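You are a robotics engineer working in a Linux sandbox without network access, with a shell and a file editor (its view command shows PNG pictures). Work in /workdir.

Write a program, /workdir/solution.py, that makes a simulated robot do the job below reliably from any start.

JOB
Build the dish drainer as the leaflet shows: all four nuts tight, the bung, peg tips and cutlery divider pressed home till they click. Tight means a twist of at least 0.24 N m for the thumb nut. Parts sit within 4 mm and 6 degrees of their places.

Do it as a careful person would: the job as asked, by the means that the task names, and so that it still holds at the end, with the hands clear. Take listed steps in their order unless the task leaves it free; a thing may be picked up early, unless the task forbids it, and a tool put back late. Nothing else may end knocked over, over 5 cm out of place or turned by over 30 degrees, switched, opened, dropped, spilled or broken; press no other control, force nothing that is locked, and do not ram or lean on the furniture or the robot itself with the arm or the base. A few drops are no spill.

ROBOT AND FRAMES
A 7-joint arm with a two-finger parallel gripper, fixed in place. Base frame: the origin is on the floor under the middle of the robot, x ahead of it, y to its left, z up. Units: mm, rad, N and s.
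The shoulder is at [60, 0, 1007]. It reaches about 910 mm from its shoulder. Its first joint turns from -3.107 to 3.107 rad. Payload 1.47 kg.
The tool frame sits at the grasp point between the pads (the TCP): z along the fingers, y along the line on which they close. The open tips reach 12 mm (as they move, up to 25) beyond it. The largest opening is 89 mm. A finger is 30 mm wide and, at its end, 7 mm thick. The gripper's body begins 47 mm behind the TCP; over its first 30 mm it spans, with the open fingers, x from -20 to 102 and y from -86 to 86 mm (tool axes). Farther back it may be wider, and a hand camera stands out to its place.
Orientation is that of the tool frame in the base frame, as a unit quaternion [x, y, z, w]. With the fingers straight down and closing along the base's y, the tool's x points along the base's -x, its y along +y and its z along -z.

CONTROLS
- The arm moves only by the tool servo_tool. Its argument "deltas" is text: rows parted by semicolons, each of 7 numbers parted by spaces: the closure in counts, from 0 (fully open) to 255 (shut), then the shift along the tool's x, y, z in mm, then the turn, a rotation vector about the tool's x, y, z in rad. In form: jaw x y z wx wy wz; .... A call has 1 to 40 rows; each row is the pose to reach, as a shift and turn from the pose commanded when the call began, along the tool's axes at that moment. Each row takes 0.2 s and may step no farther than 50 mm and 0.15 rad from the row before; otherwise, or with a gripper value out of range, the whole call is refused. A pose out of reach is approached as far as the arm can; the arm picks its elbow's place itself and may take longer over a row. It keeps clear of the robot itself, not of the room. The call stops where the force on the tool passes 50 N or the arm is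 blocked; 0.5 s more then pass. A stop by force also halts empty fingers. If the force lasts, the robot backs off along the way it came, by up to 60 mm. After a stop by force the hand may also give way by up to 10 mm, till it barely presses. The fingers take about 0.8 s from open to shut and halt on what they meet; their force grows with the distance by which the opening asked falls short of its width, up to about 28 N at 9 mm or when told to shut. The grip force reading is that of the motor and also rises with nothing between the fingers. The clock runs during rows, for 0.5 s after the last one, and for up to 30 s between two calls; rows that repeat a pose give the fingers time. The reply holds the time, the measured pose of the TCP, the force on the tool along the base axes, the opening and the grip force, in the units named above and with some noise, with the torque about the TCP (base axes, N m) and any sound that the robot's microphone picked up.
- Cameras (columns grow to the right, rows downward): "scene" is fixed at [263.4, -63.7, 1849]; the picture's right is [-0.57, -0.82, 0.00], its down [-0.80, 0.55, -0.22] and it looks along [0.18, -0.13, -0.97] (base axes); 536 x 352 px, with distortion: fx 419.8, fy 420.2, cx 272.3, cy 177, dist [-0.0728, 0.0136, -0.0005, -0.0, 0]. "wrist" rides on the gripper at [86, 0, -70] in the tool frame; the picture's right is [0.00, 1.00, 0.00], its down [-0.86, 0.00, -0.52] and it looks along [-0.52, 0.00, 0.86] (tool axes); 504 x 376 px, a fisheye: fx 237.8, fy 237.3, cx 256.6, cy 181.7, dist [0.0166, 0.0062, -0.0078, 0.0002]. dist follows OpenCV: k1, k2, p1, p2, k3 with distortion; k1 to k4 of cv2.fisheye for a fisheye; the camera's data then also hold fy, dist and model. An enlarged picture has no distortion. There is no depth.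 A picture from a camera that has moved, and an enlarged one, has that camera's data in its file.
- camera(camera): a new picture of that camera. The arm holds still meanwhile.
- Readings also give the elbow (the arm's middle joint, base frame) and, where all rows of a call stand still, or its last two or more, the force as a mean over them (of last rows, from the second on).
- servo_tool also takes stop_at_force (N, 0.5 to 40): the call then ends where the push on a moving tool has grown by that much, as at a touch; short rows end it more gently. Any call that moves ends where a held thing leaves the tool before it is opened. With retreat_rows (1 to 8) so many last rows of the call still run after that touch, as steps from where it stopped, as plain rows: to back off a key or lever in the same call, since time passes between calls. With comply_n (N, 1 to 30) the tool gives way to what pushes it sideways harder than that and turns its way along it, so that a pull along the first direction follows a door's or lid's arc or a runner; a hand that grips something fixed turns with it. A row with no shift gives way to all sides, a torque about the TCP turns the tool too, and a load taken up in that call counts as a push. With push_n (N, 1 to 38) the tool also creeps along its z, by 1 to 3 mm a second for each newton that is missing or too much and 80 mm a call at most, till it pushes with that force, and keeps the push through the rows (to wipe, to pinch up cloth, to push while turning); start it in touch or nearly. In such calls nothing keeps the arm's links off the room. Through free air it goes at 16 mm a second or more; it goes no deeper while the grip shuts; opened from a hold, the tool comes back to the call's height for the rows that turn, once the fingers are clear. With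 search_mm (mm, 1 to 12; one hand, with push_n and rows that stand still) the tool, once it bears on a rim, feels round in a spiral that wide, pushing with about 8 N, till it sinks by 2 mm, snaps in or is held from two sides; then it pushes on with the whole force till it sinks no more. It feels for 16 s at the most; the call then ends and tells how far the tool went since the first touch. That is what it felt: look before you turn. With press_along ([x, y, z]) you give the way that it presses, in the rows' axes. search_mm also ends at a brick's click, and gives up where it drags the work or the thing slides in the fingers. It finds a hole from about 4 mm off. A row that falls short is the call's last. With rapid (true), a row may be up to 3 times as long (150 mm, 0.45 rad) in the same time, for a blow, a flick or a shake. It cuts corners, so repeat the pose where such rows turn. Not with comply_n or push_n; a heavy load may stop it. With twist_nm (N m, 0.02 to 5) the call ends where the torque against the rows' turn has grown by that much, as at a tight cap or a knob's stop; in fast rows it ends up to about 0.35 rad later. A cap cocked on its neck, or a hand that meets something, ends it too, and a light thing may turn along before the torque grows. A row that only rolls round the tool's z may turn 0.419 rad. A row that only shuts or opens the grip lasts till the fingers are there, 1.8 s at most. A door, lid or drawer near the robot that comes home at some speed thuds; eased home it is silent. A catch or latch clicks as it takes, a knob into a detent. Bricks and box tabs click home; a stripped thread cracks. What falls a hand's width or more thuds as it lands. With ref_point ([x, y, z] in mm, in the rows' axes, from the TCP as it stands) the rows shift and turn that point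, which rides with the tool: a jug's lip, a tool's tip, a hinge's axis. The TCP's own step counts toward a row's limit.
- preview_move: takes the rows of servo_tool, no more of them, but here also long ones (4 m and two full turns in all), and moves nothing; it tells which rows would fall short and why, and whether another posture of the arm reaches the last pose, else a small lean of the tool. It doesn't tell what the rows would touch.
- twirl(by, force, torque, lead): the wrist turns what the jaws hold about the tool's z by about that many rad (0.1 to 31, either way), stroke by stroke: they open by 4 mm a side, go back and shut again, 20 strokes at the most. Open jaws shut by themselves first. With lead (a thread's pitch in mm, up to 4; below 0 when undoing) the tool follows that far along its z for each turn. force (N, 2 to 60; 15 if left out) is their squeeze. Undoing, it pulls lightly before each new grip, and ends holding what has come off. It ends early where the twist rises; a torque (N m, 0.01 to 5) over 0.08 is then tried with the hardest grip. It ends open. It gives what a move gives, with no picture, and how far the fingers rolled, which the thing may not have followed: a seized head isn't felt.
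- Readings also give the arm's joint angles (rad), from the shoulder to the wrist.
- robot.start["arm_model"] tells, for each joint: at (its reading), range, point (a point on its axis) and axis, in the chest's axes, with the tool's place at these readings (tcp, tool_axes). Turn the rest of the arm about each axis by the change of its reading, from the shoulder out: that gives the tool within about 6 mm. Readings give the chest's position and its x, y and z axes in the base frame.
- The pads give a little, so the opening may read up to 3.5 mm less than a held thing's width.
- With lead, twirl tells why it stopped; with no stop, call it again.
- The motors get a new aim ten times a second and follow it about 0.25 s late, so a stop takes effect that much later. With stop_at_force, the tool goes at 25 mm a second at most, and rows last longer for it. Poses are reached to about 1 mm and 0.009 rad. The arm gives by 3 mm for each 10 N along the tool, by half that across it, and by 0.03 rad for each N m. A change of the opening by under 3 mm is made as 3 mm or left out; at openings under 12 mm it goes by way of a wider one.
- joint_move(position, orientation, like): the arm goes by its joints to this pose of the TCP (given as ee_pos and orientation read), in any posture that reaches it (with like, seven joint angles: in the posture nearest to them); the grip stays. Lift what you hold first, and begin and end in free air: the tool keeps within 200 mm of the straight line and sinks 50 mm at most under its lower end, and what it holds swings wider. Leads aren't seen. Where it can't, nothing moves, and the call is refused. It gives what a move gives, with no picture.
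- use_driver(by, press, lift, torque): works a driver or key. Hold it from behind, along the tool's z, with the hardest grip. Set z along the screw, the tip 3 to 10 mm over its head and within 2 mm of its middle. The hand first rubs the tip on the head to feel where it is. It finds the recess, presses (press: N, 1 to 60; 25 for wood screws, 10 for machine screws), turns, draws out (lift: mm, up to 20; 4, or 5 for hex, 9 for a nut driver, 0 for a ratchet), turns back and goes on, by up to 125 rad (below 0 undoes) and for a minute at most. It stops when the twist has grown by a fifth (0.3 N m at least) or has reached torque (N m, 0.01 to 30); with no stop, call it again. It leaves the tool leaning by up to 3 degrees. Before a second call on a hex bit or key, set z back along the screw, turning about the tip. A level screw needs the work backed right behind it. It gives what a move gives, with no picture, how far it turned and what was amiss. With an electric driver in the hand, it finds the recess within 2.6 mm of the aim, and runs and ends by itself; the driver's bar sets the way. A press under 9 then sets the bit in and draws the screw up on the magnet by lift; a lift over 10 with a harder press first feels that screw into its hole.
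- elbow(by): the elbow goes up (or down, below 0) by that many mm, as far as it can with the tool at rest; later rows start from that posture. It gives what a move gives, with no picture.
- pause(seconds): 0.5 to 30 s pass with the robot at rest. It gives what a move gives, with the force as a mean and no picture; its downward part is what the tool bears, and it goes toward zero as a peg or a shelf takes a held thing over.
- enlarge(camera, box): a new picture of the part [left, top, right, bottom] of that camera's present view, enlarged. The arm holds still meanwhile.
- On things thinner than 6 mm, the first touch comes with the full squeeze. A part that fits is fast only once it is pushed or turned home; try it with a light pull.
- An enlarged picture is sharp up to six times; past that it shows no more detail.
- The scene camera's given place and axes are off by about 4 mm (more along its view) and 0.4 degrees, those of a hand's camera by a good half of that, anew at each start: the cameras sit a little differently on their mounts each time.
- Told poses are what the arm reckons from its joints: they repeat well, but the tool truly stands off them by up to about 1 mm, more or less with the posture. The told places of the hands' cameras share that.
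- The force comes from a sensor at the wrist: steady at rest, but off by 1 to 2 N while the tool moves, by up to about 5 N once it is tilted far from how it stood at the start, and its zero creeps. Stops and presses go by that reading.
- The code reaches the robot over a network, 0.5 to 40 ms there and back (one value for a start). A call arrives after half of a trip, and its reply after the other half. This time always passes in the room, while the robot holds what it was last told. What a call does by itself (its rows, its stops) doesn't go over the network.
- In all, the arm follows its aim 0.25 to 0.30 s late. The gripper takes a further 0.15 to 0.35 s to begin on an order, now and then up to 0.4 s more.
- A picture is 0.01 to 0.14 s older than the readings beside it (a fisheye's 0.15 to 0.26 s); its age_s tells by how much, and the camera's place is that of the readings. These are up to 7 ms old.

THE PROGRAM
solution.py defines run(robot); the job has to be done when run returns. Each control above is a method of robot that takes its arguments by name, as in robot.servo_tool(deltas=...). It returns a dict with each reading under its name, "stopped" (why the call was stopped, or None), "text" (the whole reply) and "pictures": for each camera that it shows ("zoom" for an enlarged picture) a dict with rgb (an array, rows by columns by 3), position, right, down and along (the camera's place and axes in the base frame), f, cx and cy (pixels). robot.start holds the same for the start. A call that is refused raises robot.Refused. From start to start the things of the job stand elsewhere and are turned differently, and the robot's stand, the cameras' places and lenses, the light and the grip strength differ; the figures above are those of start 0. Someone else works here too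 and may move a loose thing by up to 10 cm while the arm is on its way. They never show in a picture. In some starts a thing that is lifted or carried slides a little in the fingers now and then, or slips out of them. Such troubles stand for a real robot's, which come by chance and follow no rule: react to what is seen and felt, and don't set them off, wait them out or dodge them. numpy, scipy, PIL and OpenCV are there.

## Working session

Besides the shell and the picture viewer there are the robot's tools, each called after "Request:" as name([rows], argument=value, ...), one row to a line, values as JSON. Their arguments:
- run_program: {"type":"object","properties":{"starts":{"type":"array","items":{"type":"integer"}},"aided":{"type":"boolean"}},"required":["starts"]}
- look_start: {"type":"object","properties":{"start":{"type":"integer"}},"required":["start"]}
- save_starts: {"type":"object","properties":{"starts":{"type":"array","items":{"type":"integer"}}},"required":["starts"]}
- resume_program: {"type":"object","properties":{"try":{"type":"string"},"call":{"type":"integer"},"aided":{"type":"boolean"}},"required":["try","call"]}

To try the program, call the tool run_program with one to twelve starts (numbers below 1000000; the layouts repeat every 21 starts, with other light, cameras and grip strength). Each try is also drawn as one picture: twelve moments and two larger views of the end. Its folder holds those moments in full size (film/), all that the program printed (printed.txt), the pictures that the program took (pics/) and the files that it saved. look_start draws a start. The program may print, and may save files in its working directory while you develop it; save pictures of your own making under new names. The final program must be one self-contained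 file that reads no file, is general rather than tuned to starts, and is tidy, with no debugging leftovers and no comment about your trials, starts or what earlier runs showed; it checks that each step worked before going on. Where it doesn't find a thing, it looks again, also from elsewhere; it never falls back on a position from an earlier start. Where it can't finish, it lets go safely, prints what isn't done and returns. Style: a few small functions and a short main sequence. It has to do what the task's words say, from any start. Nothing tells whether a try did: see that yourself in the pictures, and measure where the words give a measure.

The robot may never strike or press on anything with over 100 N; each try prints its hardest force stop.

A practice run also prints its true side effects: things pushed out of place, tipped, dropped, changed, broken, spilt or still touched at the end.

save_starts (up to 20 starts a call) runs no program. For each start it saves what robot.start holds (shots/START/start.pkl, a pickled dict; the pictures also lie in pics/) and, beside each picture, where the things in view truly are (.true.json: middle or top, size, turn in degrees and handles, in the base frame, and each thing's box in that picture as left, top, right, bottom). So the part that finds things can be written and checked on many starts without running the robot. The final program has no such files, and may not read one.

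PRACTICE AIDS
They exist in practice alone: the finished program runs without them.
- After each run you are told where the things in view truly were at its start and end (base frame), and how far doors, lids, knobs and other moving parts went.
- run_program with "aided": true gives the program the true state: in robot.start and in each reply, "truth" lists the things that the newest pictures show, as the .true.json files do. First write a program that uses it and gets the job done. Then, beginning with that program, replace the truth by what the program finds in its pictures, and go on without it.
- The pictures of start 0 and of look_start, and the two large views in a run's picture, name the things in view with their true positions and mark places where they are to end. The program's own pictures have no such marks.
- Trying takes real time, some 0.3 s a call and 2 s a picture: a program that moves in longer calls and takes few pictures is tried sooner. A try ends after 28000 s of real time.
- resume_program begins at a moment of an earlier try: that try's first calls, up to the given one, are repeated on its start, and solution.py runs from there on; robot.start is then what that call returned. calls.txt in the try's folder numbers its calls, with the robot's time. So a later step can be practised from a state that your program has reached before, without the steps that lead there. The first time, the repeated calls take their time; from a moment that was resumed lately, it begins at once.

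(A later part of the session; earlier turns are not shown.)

Request:
run_program(starts=[42,43,44,45,46,47,54,56,57,59])

```text
start 42: the program ran to its end; ended at 1153 s after 751 calls; force stops 0; side effects: none; picture: runs/028_start42/film.png
truly, at the start (base frame, mm): dish drainer base middle [542.0, -187.0, 761.0], turned -86.0 degrees; bamboo rail middle [521.0, 47.0, 749.0], turned 11.0 degrees; bamboo rail middle [595.0, 145.0, 749.0], turned 177.0 degrees; plate hoop middle [490.0, -449.0, 795.0], turned -91.0 degrees; plate hoop middle [490.0, -485.0, 795.0], turned -91.0 degrees; plate hoop middle [489.0, -521.0, 795.0], turned -91.0 degrees; plate hoop middle [489.0, -553.0, 795.0], turned -91.0 degrees; plate hoop middle [488.0, -593.0, 795.0], turned -91.0 degrees; glass peg middle [590.0, -461.0, 801.0], turned -91.0 degrees; glass peg middle [589.0, -521.0, 801.0], turned -91.0 degrees; glass peg middle [588.0, -581.0, 801.0], turned -91.0 degrees; cutlery cup middle [586.0, 233.0, 790.0], turned -13.0 degrees; drain bung middle [273.0, -30.0, 753.0], turned 136.0 degrees; thumb nut middle [339.0, -70.0, 748.0], turned -116.0 degrees; thumb nut middle [329.0, -369.0, 748.0], turned -27.0 degrees; thumb nut middle [328.0, -174.0, 748.0], turned -103.0 degrees
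truly, at the end (base frame, mm): dish drainer base middle [541.0, -187.0, 761.0], turned -86.0 degrees; bamboo rail middle [554.0, -187.0, 762.0], turned -86.0 degrees; bamboo rail middle [464.0, -192.0, 762.0], turned -86.0 degrees; plate hoop middle [507.0, -153.0, 804.0], turned -86.0 degrees; plate hoop middle [505.0, -117.0, 804.0], turned -86.0 degrees; plate hoop middle [509.0, -189.0, 804.0], turned -86.0 degrees; plate hoop middle [512.0, -225.0, 804.0], turned 94.0 degrees; plate hoop middle [514.0, -261.0, 804.0], turned 94.0 degrees; glass peg middle [608.0, -64.0, 810.0], turned -41.0 degrees; glass peg middle [613.0, -136.0, 810.0], turned -101.0 degrees; glass peg middle [618.0, -208.0, 810.0], turned -101.0 degrees; cutlery cup middle [622.0, -287.0, 803.0], turned -85.0 degrees; drain bung middle [510.0, -207.0, 767.0], turned 125.0 degrees; thumb nut middle [471.0, -312.0, 779.0], turned -150.0 degrees; thumb nut middle [456.0, -72.0, 779.0], turned 15.0 degrees; thumb nut middle [546.0, -66.0, 779.0], turned -92.0 degrees
trying again: the nut did not go in
trying again: the hoop did not go in
trying again: the hoop did not go in
trying again: the hoop did not go in

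start 43: the program ran to its end; ended at 1136 s after 750 calls; force stops 0; side effects: none; picture: runs/028_start43/film.png
truly, at the start (base frame, mm): dish drainer base middle [427.0, 306.0, 761.0], turned -52.0 degrees; bamboo rail middle [324.0, 508.0, 749.0], turned 40.0 degrees; bamboo rail middle [270.0, 563.0, 749.0], turned 36.0 degrees; plate hoop middle [600.0, 113.0, 795.0], turned -50.0 degrees; plate hoop middle [623.0, 85.0, 795.0], turned -50.0 degrees; plate hoop middle [647.0, 58.0, 795.0], turned -50.0 degrees; plate hoop middle [667.0, 34.0, 795.0], turned -50.0 degrees; plate hoop middle [693.0, 3.0, 795.0], turned -50.0 degrees; glass peg middle [683.0, 170.0, 801.0], turned -50.0 degrees; glass peg middle [721.0, 124.0, 801.0], turned -50.0 degrees; glass peg middle [760.0, 79.0, 801.0], turned -50.0 degrees; cutlery cup middle [256.0, 673.0, 790.0], turned 19.0 degrees; drain bung middle [432.0, 63.0, 753.0], turned 75.0 degrees; thumb nut middle [168.0, 429.0, 748.0], turned -139.0 degrees; thumb nut middle [78.0, 457.0, 748.0], turned 83.0 degrees; thumb nut middle [516.0, -21.0, 748.0], turned 11.0 degrees
truly, at the end (base frame, mm): dish drainer base middle [427.0, 306.0, 761.0], turned -52.0 degrees; bamboo rail middle [436.0, 314.0, 762.0], turned -52.0 degrees; bamboo rail middle [365.0, 258.0, 762.0], turned -52.0 degrees; plate hoop middle [400.0, 287.0, 804.0], turned -52.0 degrees; plate hoop middle [379.0, 315.0, 804.0], turned -52.0 degrees; plate hoop middle [445.0, 229.0, 804.0], turned -53.0 degrees; plate hoop middle [423.0, 258.0, 804.0], turned -52.0 degrees; plate hoop middle [357.0, 342.0, 804.0], turned -52.0 degrees; glass peg middle [414.0, 445.0, 810.0], turned 24.0 degrees; glass peg middle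 [458.0, 388.0, 810.0], turned 53.0 degrees; glass peg middle [502.0, 331.0, 810.0], turned -22.0 degrees; cutlery cup middle [551.0, 268.0, 803.0], turned -76.0 degrees; drain bung middle [412.0, 271.0, 767.0], turned 127.0 degrees; thumb nut middle [438.0, 163.0, 779.0], turned 156.0 degrees; thumb nut middle [292.0, 353.0, 779.0], turned 37.0 degrees; thumb nut middle [510.0, 218.0, 779.0], turned 43.0 degrees
trying again: the hoop has moved in the fingers
trying again: the tip is not as it was

start 44: the program ran to its end; ended at 1060 s after 698 calls; force stops 0; side effects: none; picture: runs/028_start44/film.png
truly, at the start (base frame, mm): dish drainer base middle [530.0, -153.0, 761.0], turned -86.0 degrees; bamboo rail middle [523.0, 65.0, 749.0], turned 179.0 degrees; bamboo rail middle [529.0, 131.0, 749.0], turned 3.0 degrees; plate hoop middle [482.0, -431.0, 795.0], turned -84.0 degrees; plate hoop middle [486.0, -466.0, 795.0], turned -84.0 degrees; plate hoop middle [490.0, -502.0, 795.0], turned -84.0 degrees; plate hoop middle [493.0, -533.0, 795.0], turned -84.0 degrees; plate hoop middle [497.0, -574.0, 795.0], turned -84.0 degrees; glass peg middle [583.0, -430.0, 801.0], turned -84.0 degrees; glass peg middle [589.0, -489.0, 801.0], turned -84.0 degrees; glass peg middle [595.0, -549.0, 801.0], turned -84.0 degrees; cutlery cup middle [505.0, 305.0, 790.0], turned -157.0 degrees; drain bung middle [373.0, -148.0, 753.0], turned -84.0 degrees; thumb nut middle [314.0, 155.0, 748.0], turned -136.0 degrees; thumb nut middle [365.0, -434.0, 748.0], turned -35.0 degrees; thumb nut middle [359.0, -265.0, 748.0], turned 164.0 degrees
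truly, at the end (base frame, mm): dish drainer base middle [530.0, -154.0, 761.0], turned -86.0 degrees; bamboo rail middle [452.0, -158.0, 762.0], turned 94.0 degrees; bamboo rail middle [542.0, -153.0, 762.0], turned -86.0 degrees; plate hoop middle [495.0, -120.0, 804.0], turned -86.0 degrees; plate hoop middle [493.0, -84.0, 804.0], turned -86.0 degrees; plate hoop middle [498.0, -155.0, 804.0], turned -86.0 degrees; plate hoop middle [500.0, -191.0, 804.0], turned -86.0 degrees; plate hoop middle [502.0, -227.0, 804.0], turned 94.0 degrees; glass peg middle [596.0, -31.0, 810.0], turned -26.0 degrees; glass peg middle [601.0, -102.0, 810.0], turned -86.0 degrees; glass peg middle [606.0, -174.0, 810.0], turned -101.0 degrees; cutlery cup middle [611.0, -254.0, 803.0], turned 116.0 degrees; drain bung middle [498.0, -174.0, 767.0], turned -95.0 degrees; thumb nut middle [460.0, -278.0, 779.0], turned 145.0 degrees; thumb nut middle [550.0, -272.0, 779.0], turned 100.0 degrees; thumb nut middle [534.0, -33.0, 779.0], turned -153.0 degrees

start 45: the program ran to its end; ended at 1100 s after 720 calls; force stops 0; side effects: none; picture: runs/028_start45/film.png
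truly, at the start (base frame, mm): dish drainer base middle [506.0, 443.0, 761.0], turned -48.0 degrees; bamboo rail middle [330.0, 550.0, 749.0], turned 45.0 degrees; bamboo rail middle [273.0, 573.0, 749.0], turned 43.0 degrees; plate hoop middle [658.0, 183.0, 795.0], turned -37.0 degrees; plate hoop middle [687.0, 161.0, 795.0], turned -37.0 degrees; plate hoop middle [715.0, 139.0, 795.0], turned -37.0 degrees; plate hoop middle [740.0, 120.0, 795.0], turned -37.0 degrees; plate hoop middle [773.0, 96.0, 795.0], turned -37.0 degrees; glass peg middle [726.0, 256.0, 801.0], turned -37.0 degrees; glass peg middle [774.0, 220.0, 801.0], turned -37.0 degrees; glass peg middle [822.0, 184.0, 801.0], turned -37.0 degrees; cutlery cup middle [74.0, 697.0, 790.0], turned 0.0 degrees; drain bung middle [633.0, 38.0, 753.0], turned -166.0 degrees; thumb nut middle [424.0, 267.0, 748.0], turned -132.0 degrees; thumb nut middle [278.0, 382.0, 748.0], turned 55.0 degrees; thumb nut middle [344.0, 386.0, 748.0], turned 173.0 degrees
truly, at the end (base frame, mm): dish drainer base middle [506.0, 443.0, 761.0], turned -48.0 degrees; bamboo rail middle [515.0, 451.0, 762.0], turned 132.0 degrees; bamboo rail middle [448.0, 390.0, 762.0], turned 132.0 degrees; plate hoop middle [457.0, 448.0, 804.0], turned -48.0 degrees; plate hoop middle [433.0, 474.0, 804.0], turned -48.0 degrees; plate hoop middle [482.0, 420.0, 804.0], turned -48.0 degrees; plate hoop middle [506.0, 393.0, 804.0], turned -48.0 degrees; plate hoop middle [530.0, 367.0, 804.0], turned 132.0 degrees; glass peg middle [482.0, 580.0, 810.0], turned 12.0 degrees; glass peg middle [530.0, 527.0, 810.0], turned 27.0 degrees; glass peg middle [578.0, 473.0, 810.0], turned 12.0 degrees; cutlery cup middle [634.0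, 414.0, 803.0], turned -99.0 degrees; drain bung middle [493.0, 407.0, 767.0], turned -4.0 degrees; thumb nut middle [434.0, 540.0, 779.0], turned -112.0 degrees; thumb nut middle [595.0, 361.0, 779.0], turned 31.0 degrees; thumb nut middle [368.0, 479.0, 779.0], turned 178.0 degrees
trying again: the nut is not as it was

start 46: the program ran to its end; ended at 1711 s after 1083 calls; force stops 0; side effects: none; picture: runs/028_start46/film.png
truly, at the start (base frame, mm): dish drainer base middle [417.0, 325.0, 761.0], turned -45.0 degrees; bamboo rail middle [307.0, 674.0, 749.0], turned 39.0 degrees; bamboo rail middle [233.0, 434.0, 749.0], turned 42.0 degrees; plate hoop middle [605.0, 106.0, 795.0], turned -47.0 degrees; plate hoop middle [629.0, 80.0, 795.0], turned -47.0 degrees; plate hoop middle [654.0, 53.0, 795.0], turned -47.0 degrees; plate hoop middle [675.0, 30.0, 795.0], turned -47.0 degrees; plate hoop middle [703.0, 0.0, 795.0], turned -47.0 degrees; glass peg middle [685.0, 167.0, 801.0], turned -47.0 degrees; glass peg middle [725.0, 123.0, 801.0], turned -47.0 degrees; glass peg middle [766.0, 79.0, 801.0], turned -47.0 degrees; cutlery cup middle [57.0, 452.0, 790.0], turned -100.0 degrees; drain bung middle [487.0, 9.0, 753.0], turned 157.0 degrees; thumb nut middle [392.0, 99.0, 748.0], turned -83.0 degrees; thumb nut middle [194.0, 472.0, 748.0], turned -46.0 degrees; thumb nut middle [477.0, 99.0, 748.0], turned -50.0 degrees
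truly, at the end (base frame, mm): dish drainer base middle [417.0, 324.0, 761.0], turned -45.0 degrees; bamboo rail middle [361.0, 270.0, 762.0], turned -45.0 degrees; bamboo rail middle [425.0, 333.0, 762.0], turned -45.0 degrees; plate hoop middle [393.0, 302.0, 804.0], turned -45.0 degrees; plate hoop middle [368.0, 327.0, 804.0], turned -45.0 degrees; plate hoop middle [444.0, 251.0, 804.0], turned -45.0 degrees; plate hoop middle [417.0, 277.0, 804.0], turned -45.0 degrees; plate hoop middle [344.0, 351.0, 804.0], turned -45.0 degrees; glass peg middle [437.0, 410.0, 810.0], turned 30.0 degrees; glass peg middle [387.0, 461.0, 810.0], turned 30.0 degrees; glass peg middle [489.0, 359.0, 810.0], turned -17.0 degrees; cutlery cup middle [57.0, 452.0, 790.0], turned -100.0 degrees; drain bung middle [406.0, 288.0, 767.0], turned -144.0 degrees; thumb nut middle [341.0, 418.0, 779.0], turned -15.0 degrees; thumb nut middle [510.0, 248.0, 779.0], turned -95.0 degrees; thumb nut middle [277.0, 355.0, 779.0], turned -26.0 degrees
trying again: the hoop has moved in the fingers
trying again: the hoop did not go in
trying again: the hoop did not go in
trying again: the tip slipped out of the fingers
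trying again: no tip is to be seen
trying again: no tip is to be seen
trying again: no tip is to be seen
trying again: no tip is to be seen
trying again: no tip is to be seen
trying again: no tip is to be seen
trying again: no tip is to be seen
trying again: no tip is to be seen
trying again: no tip is to be seen
trying again: no tip is to be seen
trying again: no tip is to be seen
trying again: the tip is out of reach or hemmed in
trying again: no tip is to be seen
trying again: no tip is to be seen
trying again: no tip is to be seen
trying again: no tip is to be seen
trying again: no tip is to be seen
trying again: no tip is to be seen
trying again: no tip is to be seen
stopped: the tip could not be fitted; not done: tip, cup, divider

start 47: the program ran to its end; ended at 1097 s after 723 calls; force stops 0; side effects: none; picture: runs/028_start47/film.png
truly, at the start (base frame, mm): dish drainer base middle [534.0, 296.0, 761.0], turned -52.0 degrees; bamboo rail middle [308.0, 372.0, 749.0], turned 52.0 degrees; bamboo rail middle [269.0, 431.0, 749.0], turned 46.0 degrees; plate hoop middle [618.0, 64.0, 795.0], turned -49.0 degrees; plate hoop middle [642.0, 37.0, 795.0], turned -49.0 degrees; plate hoop middle [665.0, 9.0, 795.0], turned -49.0 degrees; plate hoop middle [686.0, -14.0, 795.0], turned -49.0 degrees; plate hoop middle [712.0, -45.0, 795.0], turned -49.0 degrees; glass peg middle [700.0, 122.0, 801.0], turned -49.0 degrees; glass peg middle [739.0, 76.0, 801.0], turned -49.0 degrees; glass peg middle [779.0, 31.0, 801.0], turned -49.0 degrees; cutlery cup middle [327.0, 584.0, 790.0], turned -145.0 degrees; drain bung middle [463.0, 73.0, 753.0], turned -95.0 degrees; thumb nut middle [176.0, 435.0, 748.0], turned -132.0 degrees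; thumb nut middle [393.0, 163.0, 748.0], turned -83.0 degrees; thumb nut middle [574.0, -64.0, 748.0], turned -113.0 degrees
truly, at the end (base frame, mm): dish drainer base middle [533.0, 296.0, 761.0], turned -52.0 degrees; bamboo rail middle [472.0, 248.0, 762.0], turned -52.0 degrees; bamboo rail middle [542.0, 303.0, 762.0], turned -52.0 degrees; plate hoop middle [508.0, 275.0, 804.0], turned -52.0 degrees; plate hoop middle [485.0, 304.0, 804.0], turned -52.0 degrees; plate hoop middle [551.0, 220.0, 804.0], turned -52.0 degrees; plate hoop middle [529.0, 247.0, 804.0], turned -52.0 degrees; plate hoop middle [463.0, 332.0, 804.0], turned -52.0 degrees; glass peg middle [564.0, 378.0, 810.0], turned -67.0 degrees; glass peg middle [519.0, 434.0, 810.0], turned 8.0 degrees; glass peg middle [608.0, 321.0, 810.0], turned -51.0 degrees; cutlery cup middle [657.0, 259.0, 803.0], turned 148.0 degrees; drain bung middle [519.0, 261.0, 767.0], turned -131.0 degrees; thumb nut middle [546.0, 153.0, 779.0], turned 169.0 degrees; thumb nut middle [398.0, 342.0, 779.0], turned -81.0 degrees; thumb nut middle [617.0, 209.0, 779.0], turned 39.0 degrees
trying again: the bung is not as it was

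start 54: the program ran to its end; ended at 1223 s after 782 calls; force stops 0; side effects: none; picture: runs/028_start54/film.png
truly, at the start (base frame, mm): dish drainer base middle [473.0, 411.0, 761.0], turned -53.0 degrees; bamboo rail middle [246.0, 495.0, 749.0], turned -143.0 degrees; bamboo rail middle [226.0, 629.0, 749.0], turned 56.0 degrees; plate hoop middle [597.0, 155.0, 795.0], turned -42.0 degrees; plate hoop middle [623.0, 131.0, 795.0], turned -42.0 degrees; plate hoop middle [650.0, 107.0, 795.0], turned -42.0 degrees; plate hoop middle [673.0, 86.0, 795.0], turned -42.0 degrees; plate hoop middle [703.0, 58.0, 795.0], turned -42.0 degrees; glass peg middle [671.0, 223.0, 801.0], turned -42.0 degrees; glass peg middle [716.0, 182.0, 801.0], turned -42.0 degrees; glass peg middle [760.0, 142.0, 801.0], turned -42.0 degrees; cutlery cup middle [20.0, 637.0, 790.0], turned 66.0 degrees; drain bung middle [503.0, 50.0, 753.0], turned -8.0 degrees; thumb nut middle [258.0, 363.0, 748.0], turned -63.0 degrees; thumb nut middle [470.0, 176.0, 748.0], turned 123.0 degrees; thumb nut middle [381.0, 229.0, 748.0], turned 155.0 degrees
truly, at the end (base frame, mm): dish drainer base middle [472.0, 409.0, 761.0], turned -53.0 degrees; bamboo rail middle [482.0, 416.0, 762.0], turned -54.0 degrees; bamboo rail middle [410.0, 362.0, 762.0], turned 127.0 degrees; plate hoop middle [445.0, 391.0, 804.0], turned -53.0 degrees; plate hoop middle [424.0, 418.0, 804.0], turned -53.0 degrees; plate hoop middle [469.0, 358.0, 804.0], turned -53.0 degrees; plate hoop middle [489.0, 332.0, 804.0], turned -54.0 degrees; plate hoop middle [403.0, 447.0, 804.0], turned -54.0 degrees; glass peg middle [505.0, 490.0, 810.0], turned 21.0 degrees; glass peg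 middle [462.0, 548.0, 810.0], turned 24.0 degrees; glass peg middle [548.0, 432.0, 810.0], turned 23.0 degrees; cutlery cup middle [596.0, 367.0, 803.0], turned -32.0 degrees; drain bung middle [457.0, 375.0, 767.0], turned 59.0 degrees; thumb nut middle [481.0, 266.0, 779.0], turned -92.0 degrees; thumb nut middle [338.0, 459.0, 779.0], turned 123.0 degrees; thumb nut middle [411.0, 512.0, 779.0], turned 170.0 degrees
trying again: the nut slipped out of the fingers
trying again: the nut is not as it was
trying again: the hoop has moved in the fingers
trying again: the fingers met something on their way to the hoop
trying again: the hoop has moved in the fingers

start 56: the program ran to its end; ended at 1068 s after 706 calls; force stops 0; side effects: none; picture: runs/028_start56/film.png
truly, at the start (base frame, mm): dish drainer base middle [457.0, 316.0, 761.0], turned -45.0 degrees; bamboo rail middle [262.0, 384.0, 749.0], turned -134.0 degrees; bamboo rail middle [60.0, 590.0, 749.0], turned 124.0 degrees; plate hoop middle [645.0, 91.0, 795.0], turned -53.0 degrees; plate hoop middle [667.0, 62.0, 795.0], turned -53.0 degrees; plate hoop middle [689.0, 34.0, 795.0], turned -53.0 degrees; plate hoop middle [708.0, 9.0, 795.0], turned -53.0 degrees; plate hoop middle [732.0, -23.0, 795.0], turned -53.0 degrees; glass peg middle [730.0, 144.0, 801.0], turned -53.0 degrees; glass peg middle [767.0, 96.0, 801.0], turned -53.0 degrees; glass peg middle [803.0, 49.0, 801.0], turned -53.0 degrees; cutlery cup middle [376.0, 622.0, 790.0], turned 32.0 degrees; drain bung middle [636.0, 198.0, 753.0], turned -74.0 degrees; thumb nut middle [315.0, 215.0, 748.0], turned -37.0 degrees; thumb nut middle [513.0, 76.0, 748.0], turned 132.0 degrees; thumb nut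 middle [430.0, 35.0, 748.0], turned 29.0 degrees
truly, at the end (base frame, mm): dish drainer base middle [457.0, 316.0, 761.0], turned -45.0 degrees; bamboo rail middle [402.0, 261.0, 762.0], turned 135.0 degrees; bamboo rail middle [465.0, 325.0, 762.0], turned -45.0 degrees; plate hoop middle [434.0, 293.0, 804.0], turned -45.0 degrees; plate hoop middle [409.0, 317.0, 804.0], turned -45.0 degrees; plate hoop middle [484.0, 242.0, 804.0], turned -45.0 degrees; plate hoop middle [459.0, 268.0, 804.0], turned -45.0 degrees; plate hoop middle [385.0, 342.0, 804.0], turned -45.0 degrees; glass peg middle [427.0, 452.0, 810.0], turned 15.0 degrees; glass peg middle [477.0, 402.0, 810.0], turned 0.0 degrees; glass peg middle [528.0, 350.0, 810.0], turned -17.0 degrees; cutlery cup middle [584.0, 293.0, 803.0], turned -22.0 degrees; drain bung middle [446.0, 280.0, 767.0], turned -74.0 degrees; thumb nut middle [487.0, 176.0, 779.0], turned -59.0 degrees; thumb nut middle [550.0, 239.0, 779.0], turned 127.0 degrees; thumb nut middle [317.0, 346.0, 779.0], turned 83.0 degrees
trying again: the rail did not go in

start 57: the program ran to its end; ended at 1225 s after 816 calls; force stops 0; side effects: none; picture: runs/028_start57/film.png
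truly, at the start (base frame, mm): dish drainer base middle [540.0, -102.0, 761.0], turned -83.0 degrees; bamboo rail middle [421.0, 99.0, 749.0], turned 0.0 degrees; bamboo rail middle [519.0, 157.0, 749.0], turned -6.0 degrees; plate hoop middle [502.0, -340.0, 795.0], turned -94.0 degrees; plate hoop middle [500.0, -376.0, 795.0], turned -94.0 degrees; plate hoop middle [498.0, -412.0, 795.0], turned -94.0 degrees; plate hoop middle [496.0, -444.0, 795.0], turned -94.0 degrees; plate hoop middle [493.0, -484.0, 795.0], turned -94.0 degrees; glass peg middle [601.0, -357.0, 801.0], turned -94.0 degrees; glass peg middle [598.0, -416.0, 801.0], turned -94.0 degrees; glass peg middle [594.0, -476.0, 801.0], turned -94.0 degrees; cutlery cup middle [597.0, 325.0, 790.0], turned -132.0 degrees; drain bung middle [309.0, -414.0, 753.0], turned 22.0 degrees; thumb nut middle [361.0, 265.0, 748.0], turned -12.0 degrees; thumb nut middle [373.0, -93.0, 748.0], turned 160.0 degrees; thumb nut middle [345.0, -227.0, 748.0], turned 176.0 degrees
truly, at the end (base frame, mm): dish drainer base middle [539.0, -103.0, 761.0], turned -83.0 degrees; bamboo rail middle [462.0, -112.0, 762.0], turned -83.0 degrees; bamboo rail middle [551.0, -102.0, 762.0], turned -83.0 degrees; plate hoop middle [506.0, -107.0, 804.0], turned -83.0 degrees; plate hoop middle [502.0, -71.0, 804.0], turned -83.0 degrees; plate hoop middle [515.0, -178.0, 804.0], turned -83.0 degrees; plate hoop middle [511.0, -145.0, 804.0], turned -83.0 degrees; plate hoop middle [498.0, -34.0, 804.0], turned -83.0 degrees; glass peg middle [608.0, -48.0, 810.0], turned -98.0 degrees; glass peg middle [599.0, 23.0, 810.0], turned -23.0 degrees; glass peg middle [616.0, -120.0, 810.0], turned -83.0 degrees; cutlery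 cup middle [626.0, -200.0, 803.0], turned 157.0 degrees; drain bung middle [509.0, -125.0, 767.0], turned 74.0 degrees; thumb nut middle [476.0, -232.0, 779.0], turned -84.0 degrees; thumb nut middle [536.0, 18.0, 779.0], turned 173.0 degrees; thumb nut middle [447.0, 7.0, 779.0], turned -137.0 degrees
trying again: the rail slipped out of the fingers
trying again: the arm did not get to its goal
trying again: the nut did not go in
trying again: the tip slipped out of the fingers
trying again: the tip is not as it was
trying again: the tip did not go in
trying again: the cup has moved in the fingers

start 59: the program ran to its end; ended at 1155 s after 767 calls; force stops 0; side effects: none; picture: runs/028_start59/film.png
truly, at the start (base frame, mm): dish drainer base middle [454.0, -186.0, 761.0], turned -89.0 degrees; bamboo rail middle [422.0, 5.0, 749.0], turned 0.0 degrees; bamboo rail middle [381.0, 95.0, 749.0], turned 3.0 degrees; plate hoop middle [384.0, -495.0, 795.0], turned -88.0 degrees; plate hoop middle [385.0, -531.0, 795.0], turned -88.0 degrees; plate hoop middle [387.0, -567.0, 795.0], turned -88.0 degrees; plate hoop middle [388.0, -598.0, 795.0], turned -88.0 degrees; plate hoop middle [390.0, -639.0, 795.0], turned -88.0 degrees; glass peg middle [484.0, -500.0, 801.0], turned -88.0 degrees; glass peg middle [487.0, -560.0, 801.0], turned -88.0 degrees; glass peg middle [489.0, -620.0, 801.0], turned -88.0 degrees; cutlery cup middle [537.0, 180.0, 790.0], turned -70.0 degrees; drain bung middle [237.0, -687.0, 753.0], turned -8.0 degrees; thumb nut middle [250.0, -97.0, 748.0], turned -95.0 degrees; thumb nut middle [247.0, -256.0, 748.0], turned 44.0 degrees; thumb nut middle [262.0, -149.0, 748.0], turned 78.0 degrees
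truly, at the end (base frame, mm): dish drainer base middle [453.0, -186.0, 761.0], turned -89.0 degrees; bamboo rail middle [466.0, -186.0, 762.0], turned -89.0 degrees; bamboo rail middle [375.0, -187.0, 762.0], turned -89.0 degrees; plate hoop middle [420.0, -150.0, 804.0], turned -89.0 degrees; plate hoop middle [419.0, -117.0, 804.0], turned -89.0 degrees; plate hoop middle [421.0, -222.0, 804.0], turned -90.0 degrees; plate hoop middle [421.0, -187.0, 804.0], turned -89.0 degrees; plate hoop middle [422.0, -258.0, 804.0], turned 91.0 degrees; glass peg middle [525.0, -66.0, 810.0], turned -48.0 degrees; glass peg middle [527.0, -138.0, 810.0], turned -72.0 degrees; glass peg middle [529.0, -210.0, 810.0], turned -89.0 degrees; cutlery cup middle [530.0, -292.0, 803.0], turned -144.0 degrees; drain bung middle [421.0, -204.0, 767.0], turned 38.0 degrees; thumb nut middle [373.0, -67.0, 779.0], turned -102.0 degrees; thumb nut middle [468.0, -306.0, 779.0], turned 11.0 degrees; thumb nut middle [463.0, -66.0, 779.0], turned 102.0 degrees
trying again: the nut is not as it was
trying again: the hoop did not go in
```

```bash
cd /workdir; ls; ls dev; wc -l src/*.py; ls runs | tail -15
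```

```text
dev
pics
runs
shots
solution.py
src
start0
around.sh
base.py
cal.py
cal1.py
cal2.py
cal3.py
cal4.py
cal5.py
cal6.py
cal7.py
chk.py
chk2.py
col.py
e1.py
e10.py
e2.py
e3.py
e4.py
e5.py
e6.py
e7.py
e8.py
e9.py
ed.py
ev.sh
fk.py
held.py
hooks.py
lib0.py
ltile.py
m_scene0.png
m_scene1.png
m_scene2.png
m_wrist0.png
m_wrist1.png
m_wrist2.png
mk.sh
mont.py
old
plan.py
scores.py
show.sh
st.py
stats.py
sv.py
t.png
t1.py
t2.png
t2.py
t3.png
t3.py
tile.py
tipfit.py
ways.py
x1.pkl
x1.py
x2.pkl
x2.py
x3.py
x_common.py
yaw.py
  241 src/a_geom.py
  190 src/b_view.py
  139 src/c_kit.py
   96 src/d_spot.py
  233 src/e_arm.py
  421 src/f_bench.py
  229 src/g_pick.py
  299 src/h_place.py
 1848 total
027_start56
027_start57
027_start59
027_start60
027_start62
028_start42
028_start43
028_start44
028_start45
028_start46
028_start47
028_start54
028_start56
028_start57
028_start59
```

```bash
cd /workdir; cat dev/ev.sh; cat dev/mk.sh; cat dev/show.sh; cat dev/around.sh; cat dev/hooks.py
```

```text
#!/bin/bash
# compact event list of a run
grep -E 'PRINT|DROP|DONE|FAILED|EXAMINE|REST|COLOUR|TWIST|end$|Error' /workdir/runs/$1/out.txt | sed -e 's/trying again: //' -e 's/array//' -e 's/PRINT//' -e 's/  */ /g' | awk '/EXAMINE.*None.*0\.[0-4]/{n++; next} {if(n)print "   ("n" None)"; n=0; print}' | cut -c1-115
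#!/bin/bash
# usage: mk.sh [experiment file]  (dev build with hooks)
cd /workdir; cat src/*.py $1 dev/hooks.py > solution.py; python3 -m py_compile solution.py && rm -rf __pycache__
#!/bin/bash
# compact log: show.sh run [from] [to]
f=runs/$1/out.txt; [ -f $f ] || f=$(ls -d runs/$1*|tail -1)/out.txt
awk -v a=${2:-0} -v b=${3:-99999} '{ if (match($0,/^\[[0-9]+/)) n=substr($0,2,RLENGTH-1)+0; if (n>=a && n<=b) print }' $f | grep -v ' pause ' | sed -e 's/the force on the tool changed by as much as was asked.*/F!/' -e 's/ J[-0-9.,]*//' | cut -c1-${W:-260}
#!/bin/bash
# around.sh run pattern nth before after
d=$(ls -d runs/$1|tail -1); n=$(grep "$2" $d/out.txt | sed -n "${3}p" | sed -e 's/^\[\([0-9]*\).*/\1/')
W=${W:-170} dev/show.sh $1 $((n-$4)) $((n+$5)) | sed -E -e 's/servo ([0-9]+) ([0-9]+) [-0-9. e]* (\{|>)/s\1 \2 \3/' -e 's/ T [-0-9.]*//' 

# ======== dev hooks
import pickle, time, os, sys, traceback
np.set_printoptions(precision=2,suppress=True,linewidth=170)
_out=open('out.txt','w'); _n=[0]; _log=[]; _t=[0.]; _calls=[0]
os.makedirs('fits',exist_ok=True)
def P(*x): print('[%d %.0f]'%(_calls[0],_t[0]),*x,file=_out,flush=True)
def _overlay(view,items,text=''):
    im=(255*(view.rgb[:,:,::-1]/255.)**0.7).astype(np.uint8).copy()
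    for k,(sh,po) in enumerate(items):
        p,w,_=seen_outline(view,sh,po)
        for u in view.project(apply(po,p)):
            cv2.circle(im,(int(u[0]*16),int(u[1]*16)),8,[(0,0,255),(0,255,255),(255,0,255),(0,255,0)][k%4],-1,cv2.LINE_AA,4)
    cv2.putText(im,text,(3,14),0,0.45,(0,255,255),1)
    return im
def SNAP(view,items=(),text=''):
    _n[0]+=1; cv2.imwrite('fits/%03d.jpg'%_n[0],_overlay(view,items,'%d %s'%(_n[0],text))); return _n[0]
def _name(shape): return next((k for k,v in globals().items() if isinstance(v,Kind) and v.shape is shape),'TIP' if sys._getframe(2).f_code.co_name=='sight_held' else '?')
_fit=fit
def fit(views,shape,expected,spread,reach,*a,**k):
    t=time.process_time(); score,pose=_fit(views,shape,expected,spread,reach,*a,**k); t=time.process_time()-t
    who=sys._getframe(1).f_code.co_name
    if who not in('<genexpr>','find','<listcomp>'):
        ids=[SNAP(v,[(shape,pose)],'%s %s %.2f'%(who,_name(shape),score)) for v in views]
        P('   fit',who,_name(shape),ids,'%.2f'%score,'at',pose[:3,3],'d',pose[:3,3]-expected[:3,3],np.degrees(to_twist(inv(expected)@pose)[3:]),'%.1fs'%t)
        if DUMP: pickle.dump(([(dict(rgb=v.rgb,focal=v.focal,centre=v.centre,lens=v.lens,pose=v.pose)) for v in views],_name(shape),expected,pose,_last[0]),open('fits/%03d.pkl'%ids[0],'wb'))
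    return score,pose
DUMP=True; _last=[None]
class Rec:
    def __init__(s,r): s._r=r; s.start=r.start; s.Refused=r.Refused
    def __getattr__(s,name):
        def f(**k):
            _calls[0]+=1; r=getattr(s._r,name)(**k)
            if 'ee_pos' in r:
                _t[0]=r['t']; _last[0]={a:r[a] for a in('ee_pos','orientation','grip_width')}
                o={a:b for a,b in k.items() if a!='deltas'}
                extra=[l for l in r['text'].split('\n') if l.split(':')[0] not in('t','ee_pos','orientation','force','torque','grip_width','grasp_force','joint angles','elbow','chest position','chest axes',"joints allow a turn about the tool's z of",'mean force','')]
                d=k.get('deltas','').split(';')
                P('  ',name[:5],*([len(d),' '.join('%.3g'%float(v) for v in d[-1].split())] if d[0] else []),o or '','>',*r['ee_pos'],'F',*r['force'],'T',r['torque'][2],'w',r['grip_width'],'J'+','.join('%.1f'%a for a in r['joint angles']),*extra)
            return r
        return f
def SCENE(robot,point,w=60,text=''):
    p=robot.start['pictures']['scene']; v=View(dict(p,model=None),told_pose(p)); u=v.project(np.array(point,float)); h=w*2/3
    u=np.clip(u,(w/2,h/2),v.size-(w/2,h/2)); z=robot.enlarge(camera='scene',box=[int(a) for a in(u[0]-w/2,u[1]-h/2,u[0]+w/2,u[1]+h/2)])['pictures']['zoom']
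    return SNAP(View(z,told_pose(z)),[],text)
_run=run
def run(robot):
    try: _run(Rec(robot))
    except BaseException:
        P(traceback.format_exc()); raise
    finally: P('end')
_KINDS={v.name:v for v in list(globals().values()) if isinstance(v,Kind)}
def SAVE(b,tag):
    T=lambda t:t and (t.kind.name,t.pose)
    pickle.dump(dict(mount=b.arm.mount,told=b.arm.told_mount,lens=b.arm.lens,jaw=b.arm.jaw,aim=b.arm.aim,level=b.level,base=T(b.base),holder=T(b.holder),leaflet=T(b.leaflet),held=T(b.held),
        loose=[T(t) for t in b.loose],built=[T(t) for t in b.built],places=[T(t) for t in b.places],call=_calls[0],scene=_scene[0]),open('state_%d.pkl'%_calls[0],'wb')); P('STATE',tag)
_scene=[None]
def LOAD(robot,path):
    d=pickle.load(open(path,'rb')); robot.start=dict(robot.start,pictures=dict(wrist=d['lens'],scene=d['scene'])); b=Bench(robot); a=b.arm; _scene[0]=d['scene']
    T=lambda t:t and Thing(_KINDS[t[0]],t[1])
    a.mount,a.told_mount,a.jaw,a.aim,a.still=d['mount'],d['told'],d['jaw'],d['aim'],False; b.level=d['level']; b.places=[T(t) for t in d.get('places',[])]; _calls[0]=d['call']
    b.base,b.holder,b.leaflet,b.held=T(d['base']),T(d['holder']),T(d['leaflet']),T(d['held']); b.loose=[T(t) for t in d['loose']]; b.built=[T(t) for t in d['built']]
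    return b
_run2=run
def run(robot):
    _scene[0]=robot.start.get('pictures',{}).get('scene'); _run2(robot)

def print(*x,**k):
    if k: __builtins__['print'](*x,**k) if isinstance(__builtins__,dict) else __builtins__.print(*x,**k)
    else: P('PRINT',*x); sys.stdout.write(' '.join(map(str,x))+'\n')
_B=[None]
def _wrap(name,after=None):
    f=globals()[name]
    def g(*a,**k):
        t=time.process_time()
        if name=='build': SAVE(a[0],'step %d %s'%(PLAN.index(a[1]),a[1].kind.name))
        r=f(*a,**k)
        if after: after(r,time.process_time()-t,*a)
        return r
    globals()[name]=g
def _stock(r,t,b,views,*a):
    P('   stock gone',[(g.kind.name,g.pose[:2,3].round().tolist()) for g in r],'lack',[k.name for k in LOOSE if b.lacking(k)],[SNAP(v,[(p.kind.shape,p.pose) for p in b.things() if p.kind in LOOSE or p.kind in(LEAFLET,HOLDER)],'stock') for v in views],'%.1fs'%t)
def _insert(r,t,b,step,seat,*a):
    e=to_twist(inv(seat)@b.arm.tool@b.held.pose); P('   inserted',step.kind.name,e[:3],np.degrees(e[3:]))
_wrap('build'); _wrap('take_stock',_stock); _wrap('insert',_insert)
_wrap('choose',lambda r,t,*a:P('   chose',r[0].kind.name,r[0].pose[:3,3].round(),'polar',to_polar(r[0].pose@r[1])[[1,3,4,5]],'at',r[1][:3,3].round(),'%.1fs'%t))
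_wrap('examine',lambda r,t,b,k,spot:P('   EXAMINE',k.name,spot[:2,3].round(),r and (r.pose[:3,3].round(1),'lean %.0f'%np.degrees(lean(r.pose)),r.fallen),'%.1fs'%t,_exam[0]))
_any=any_poses
def any_poses(views,kind,point,level):
    found=_any(views,kind,point,level); po=found[0] if found else shift(*point); sc=match(views,kind.shape,po); _exam[0]=('%.2f'%sc,[SNAP(v,[(kind.shape,po)],'examine %.2f'%sc) for v in views])
    pickle.dump(([dict(rgb=v.rgb,focal=v.focal,centre=v.centre,lens=v.lens,pose=v.pose) for v in views],kind.name.upper(),shift(*point),po,_last[0]),open('fits/%03d.pkl'%_exam[0][1][0],'wb'))
    return found
_col=coloured
def coloured(view,part):
    pixels = view.project(part.cloud[view.shows(part.cloud)]).round().astype(int)
    P('   COLOUR %s %.2f of %d'%(part.kind.name,(tones_of(view)[pixels[:, 1], pixels[:, 0]] == list(PALETTE).index(part.kind.tone)).sum()/max(len(pixels),1),len(pixels)))
    return _col(view,part)
_exam=[None]
_wrap('best_rest',lambda r,t,*a:sys._getframe(2).f_code.co_name=='set_down' and r[1] is not None and P('   REST %.1f'%r[0],r[1][:3,3].round(),'lean %.0f'%np.degrees(lean(r[1])),'polar',to_polar(r[1]@a[2])[[1,3,4,5]]))
_low=Bench.low_way
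def _low_way(b,room,corners,goal,pace):
    way=_low(b,room,corners,goal,pace)
    if pace<30:
        z=np.array([(t@b.held.pose)[2,3]-b.level for t in way]); P('   WAY',b.held.kind.name,'corners',len(corners),'n',len(way),'z',z[::max(1,len(z)//10)].round().astype(int).tolist(),int(z[-1]))
    return way
Bench.low_way=_low_way
_wrap('final_twist',lambda r,t,*a:P('   TWIST %.2f'%r))
_wrap('calibrate',lambda r,t,b:P('   CAL level %.1f'%b.level,to_twist(inv(b.arm.told_mount)@b.arm.mount)*[1,1,1,57,57,57],'leaflet',b.leaflet and b.leaflet.pose[:2,3]))
```

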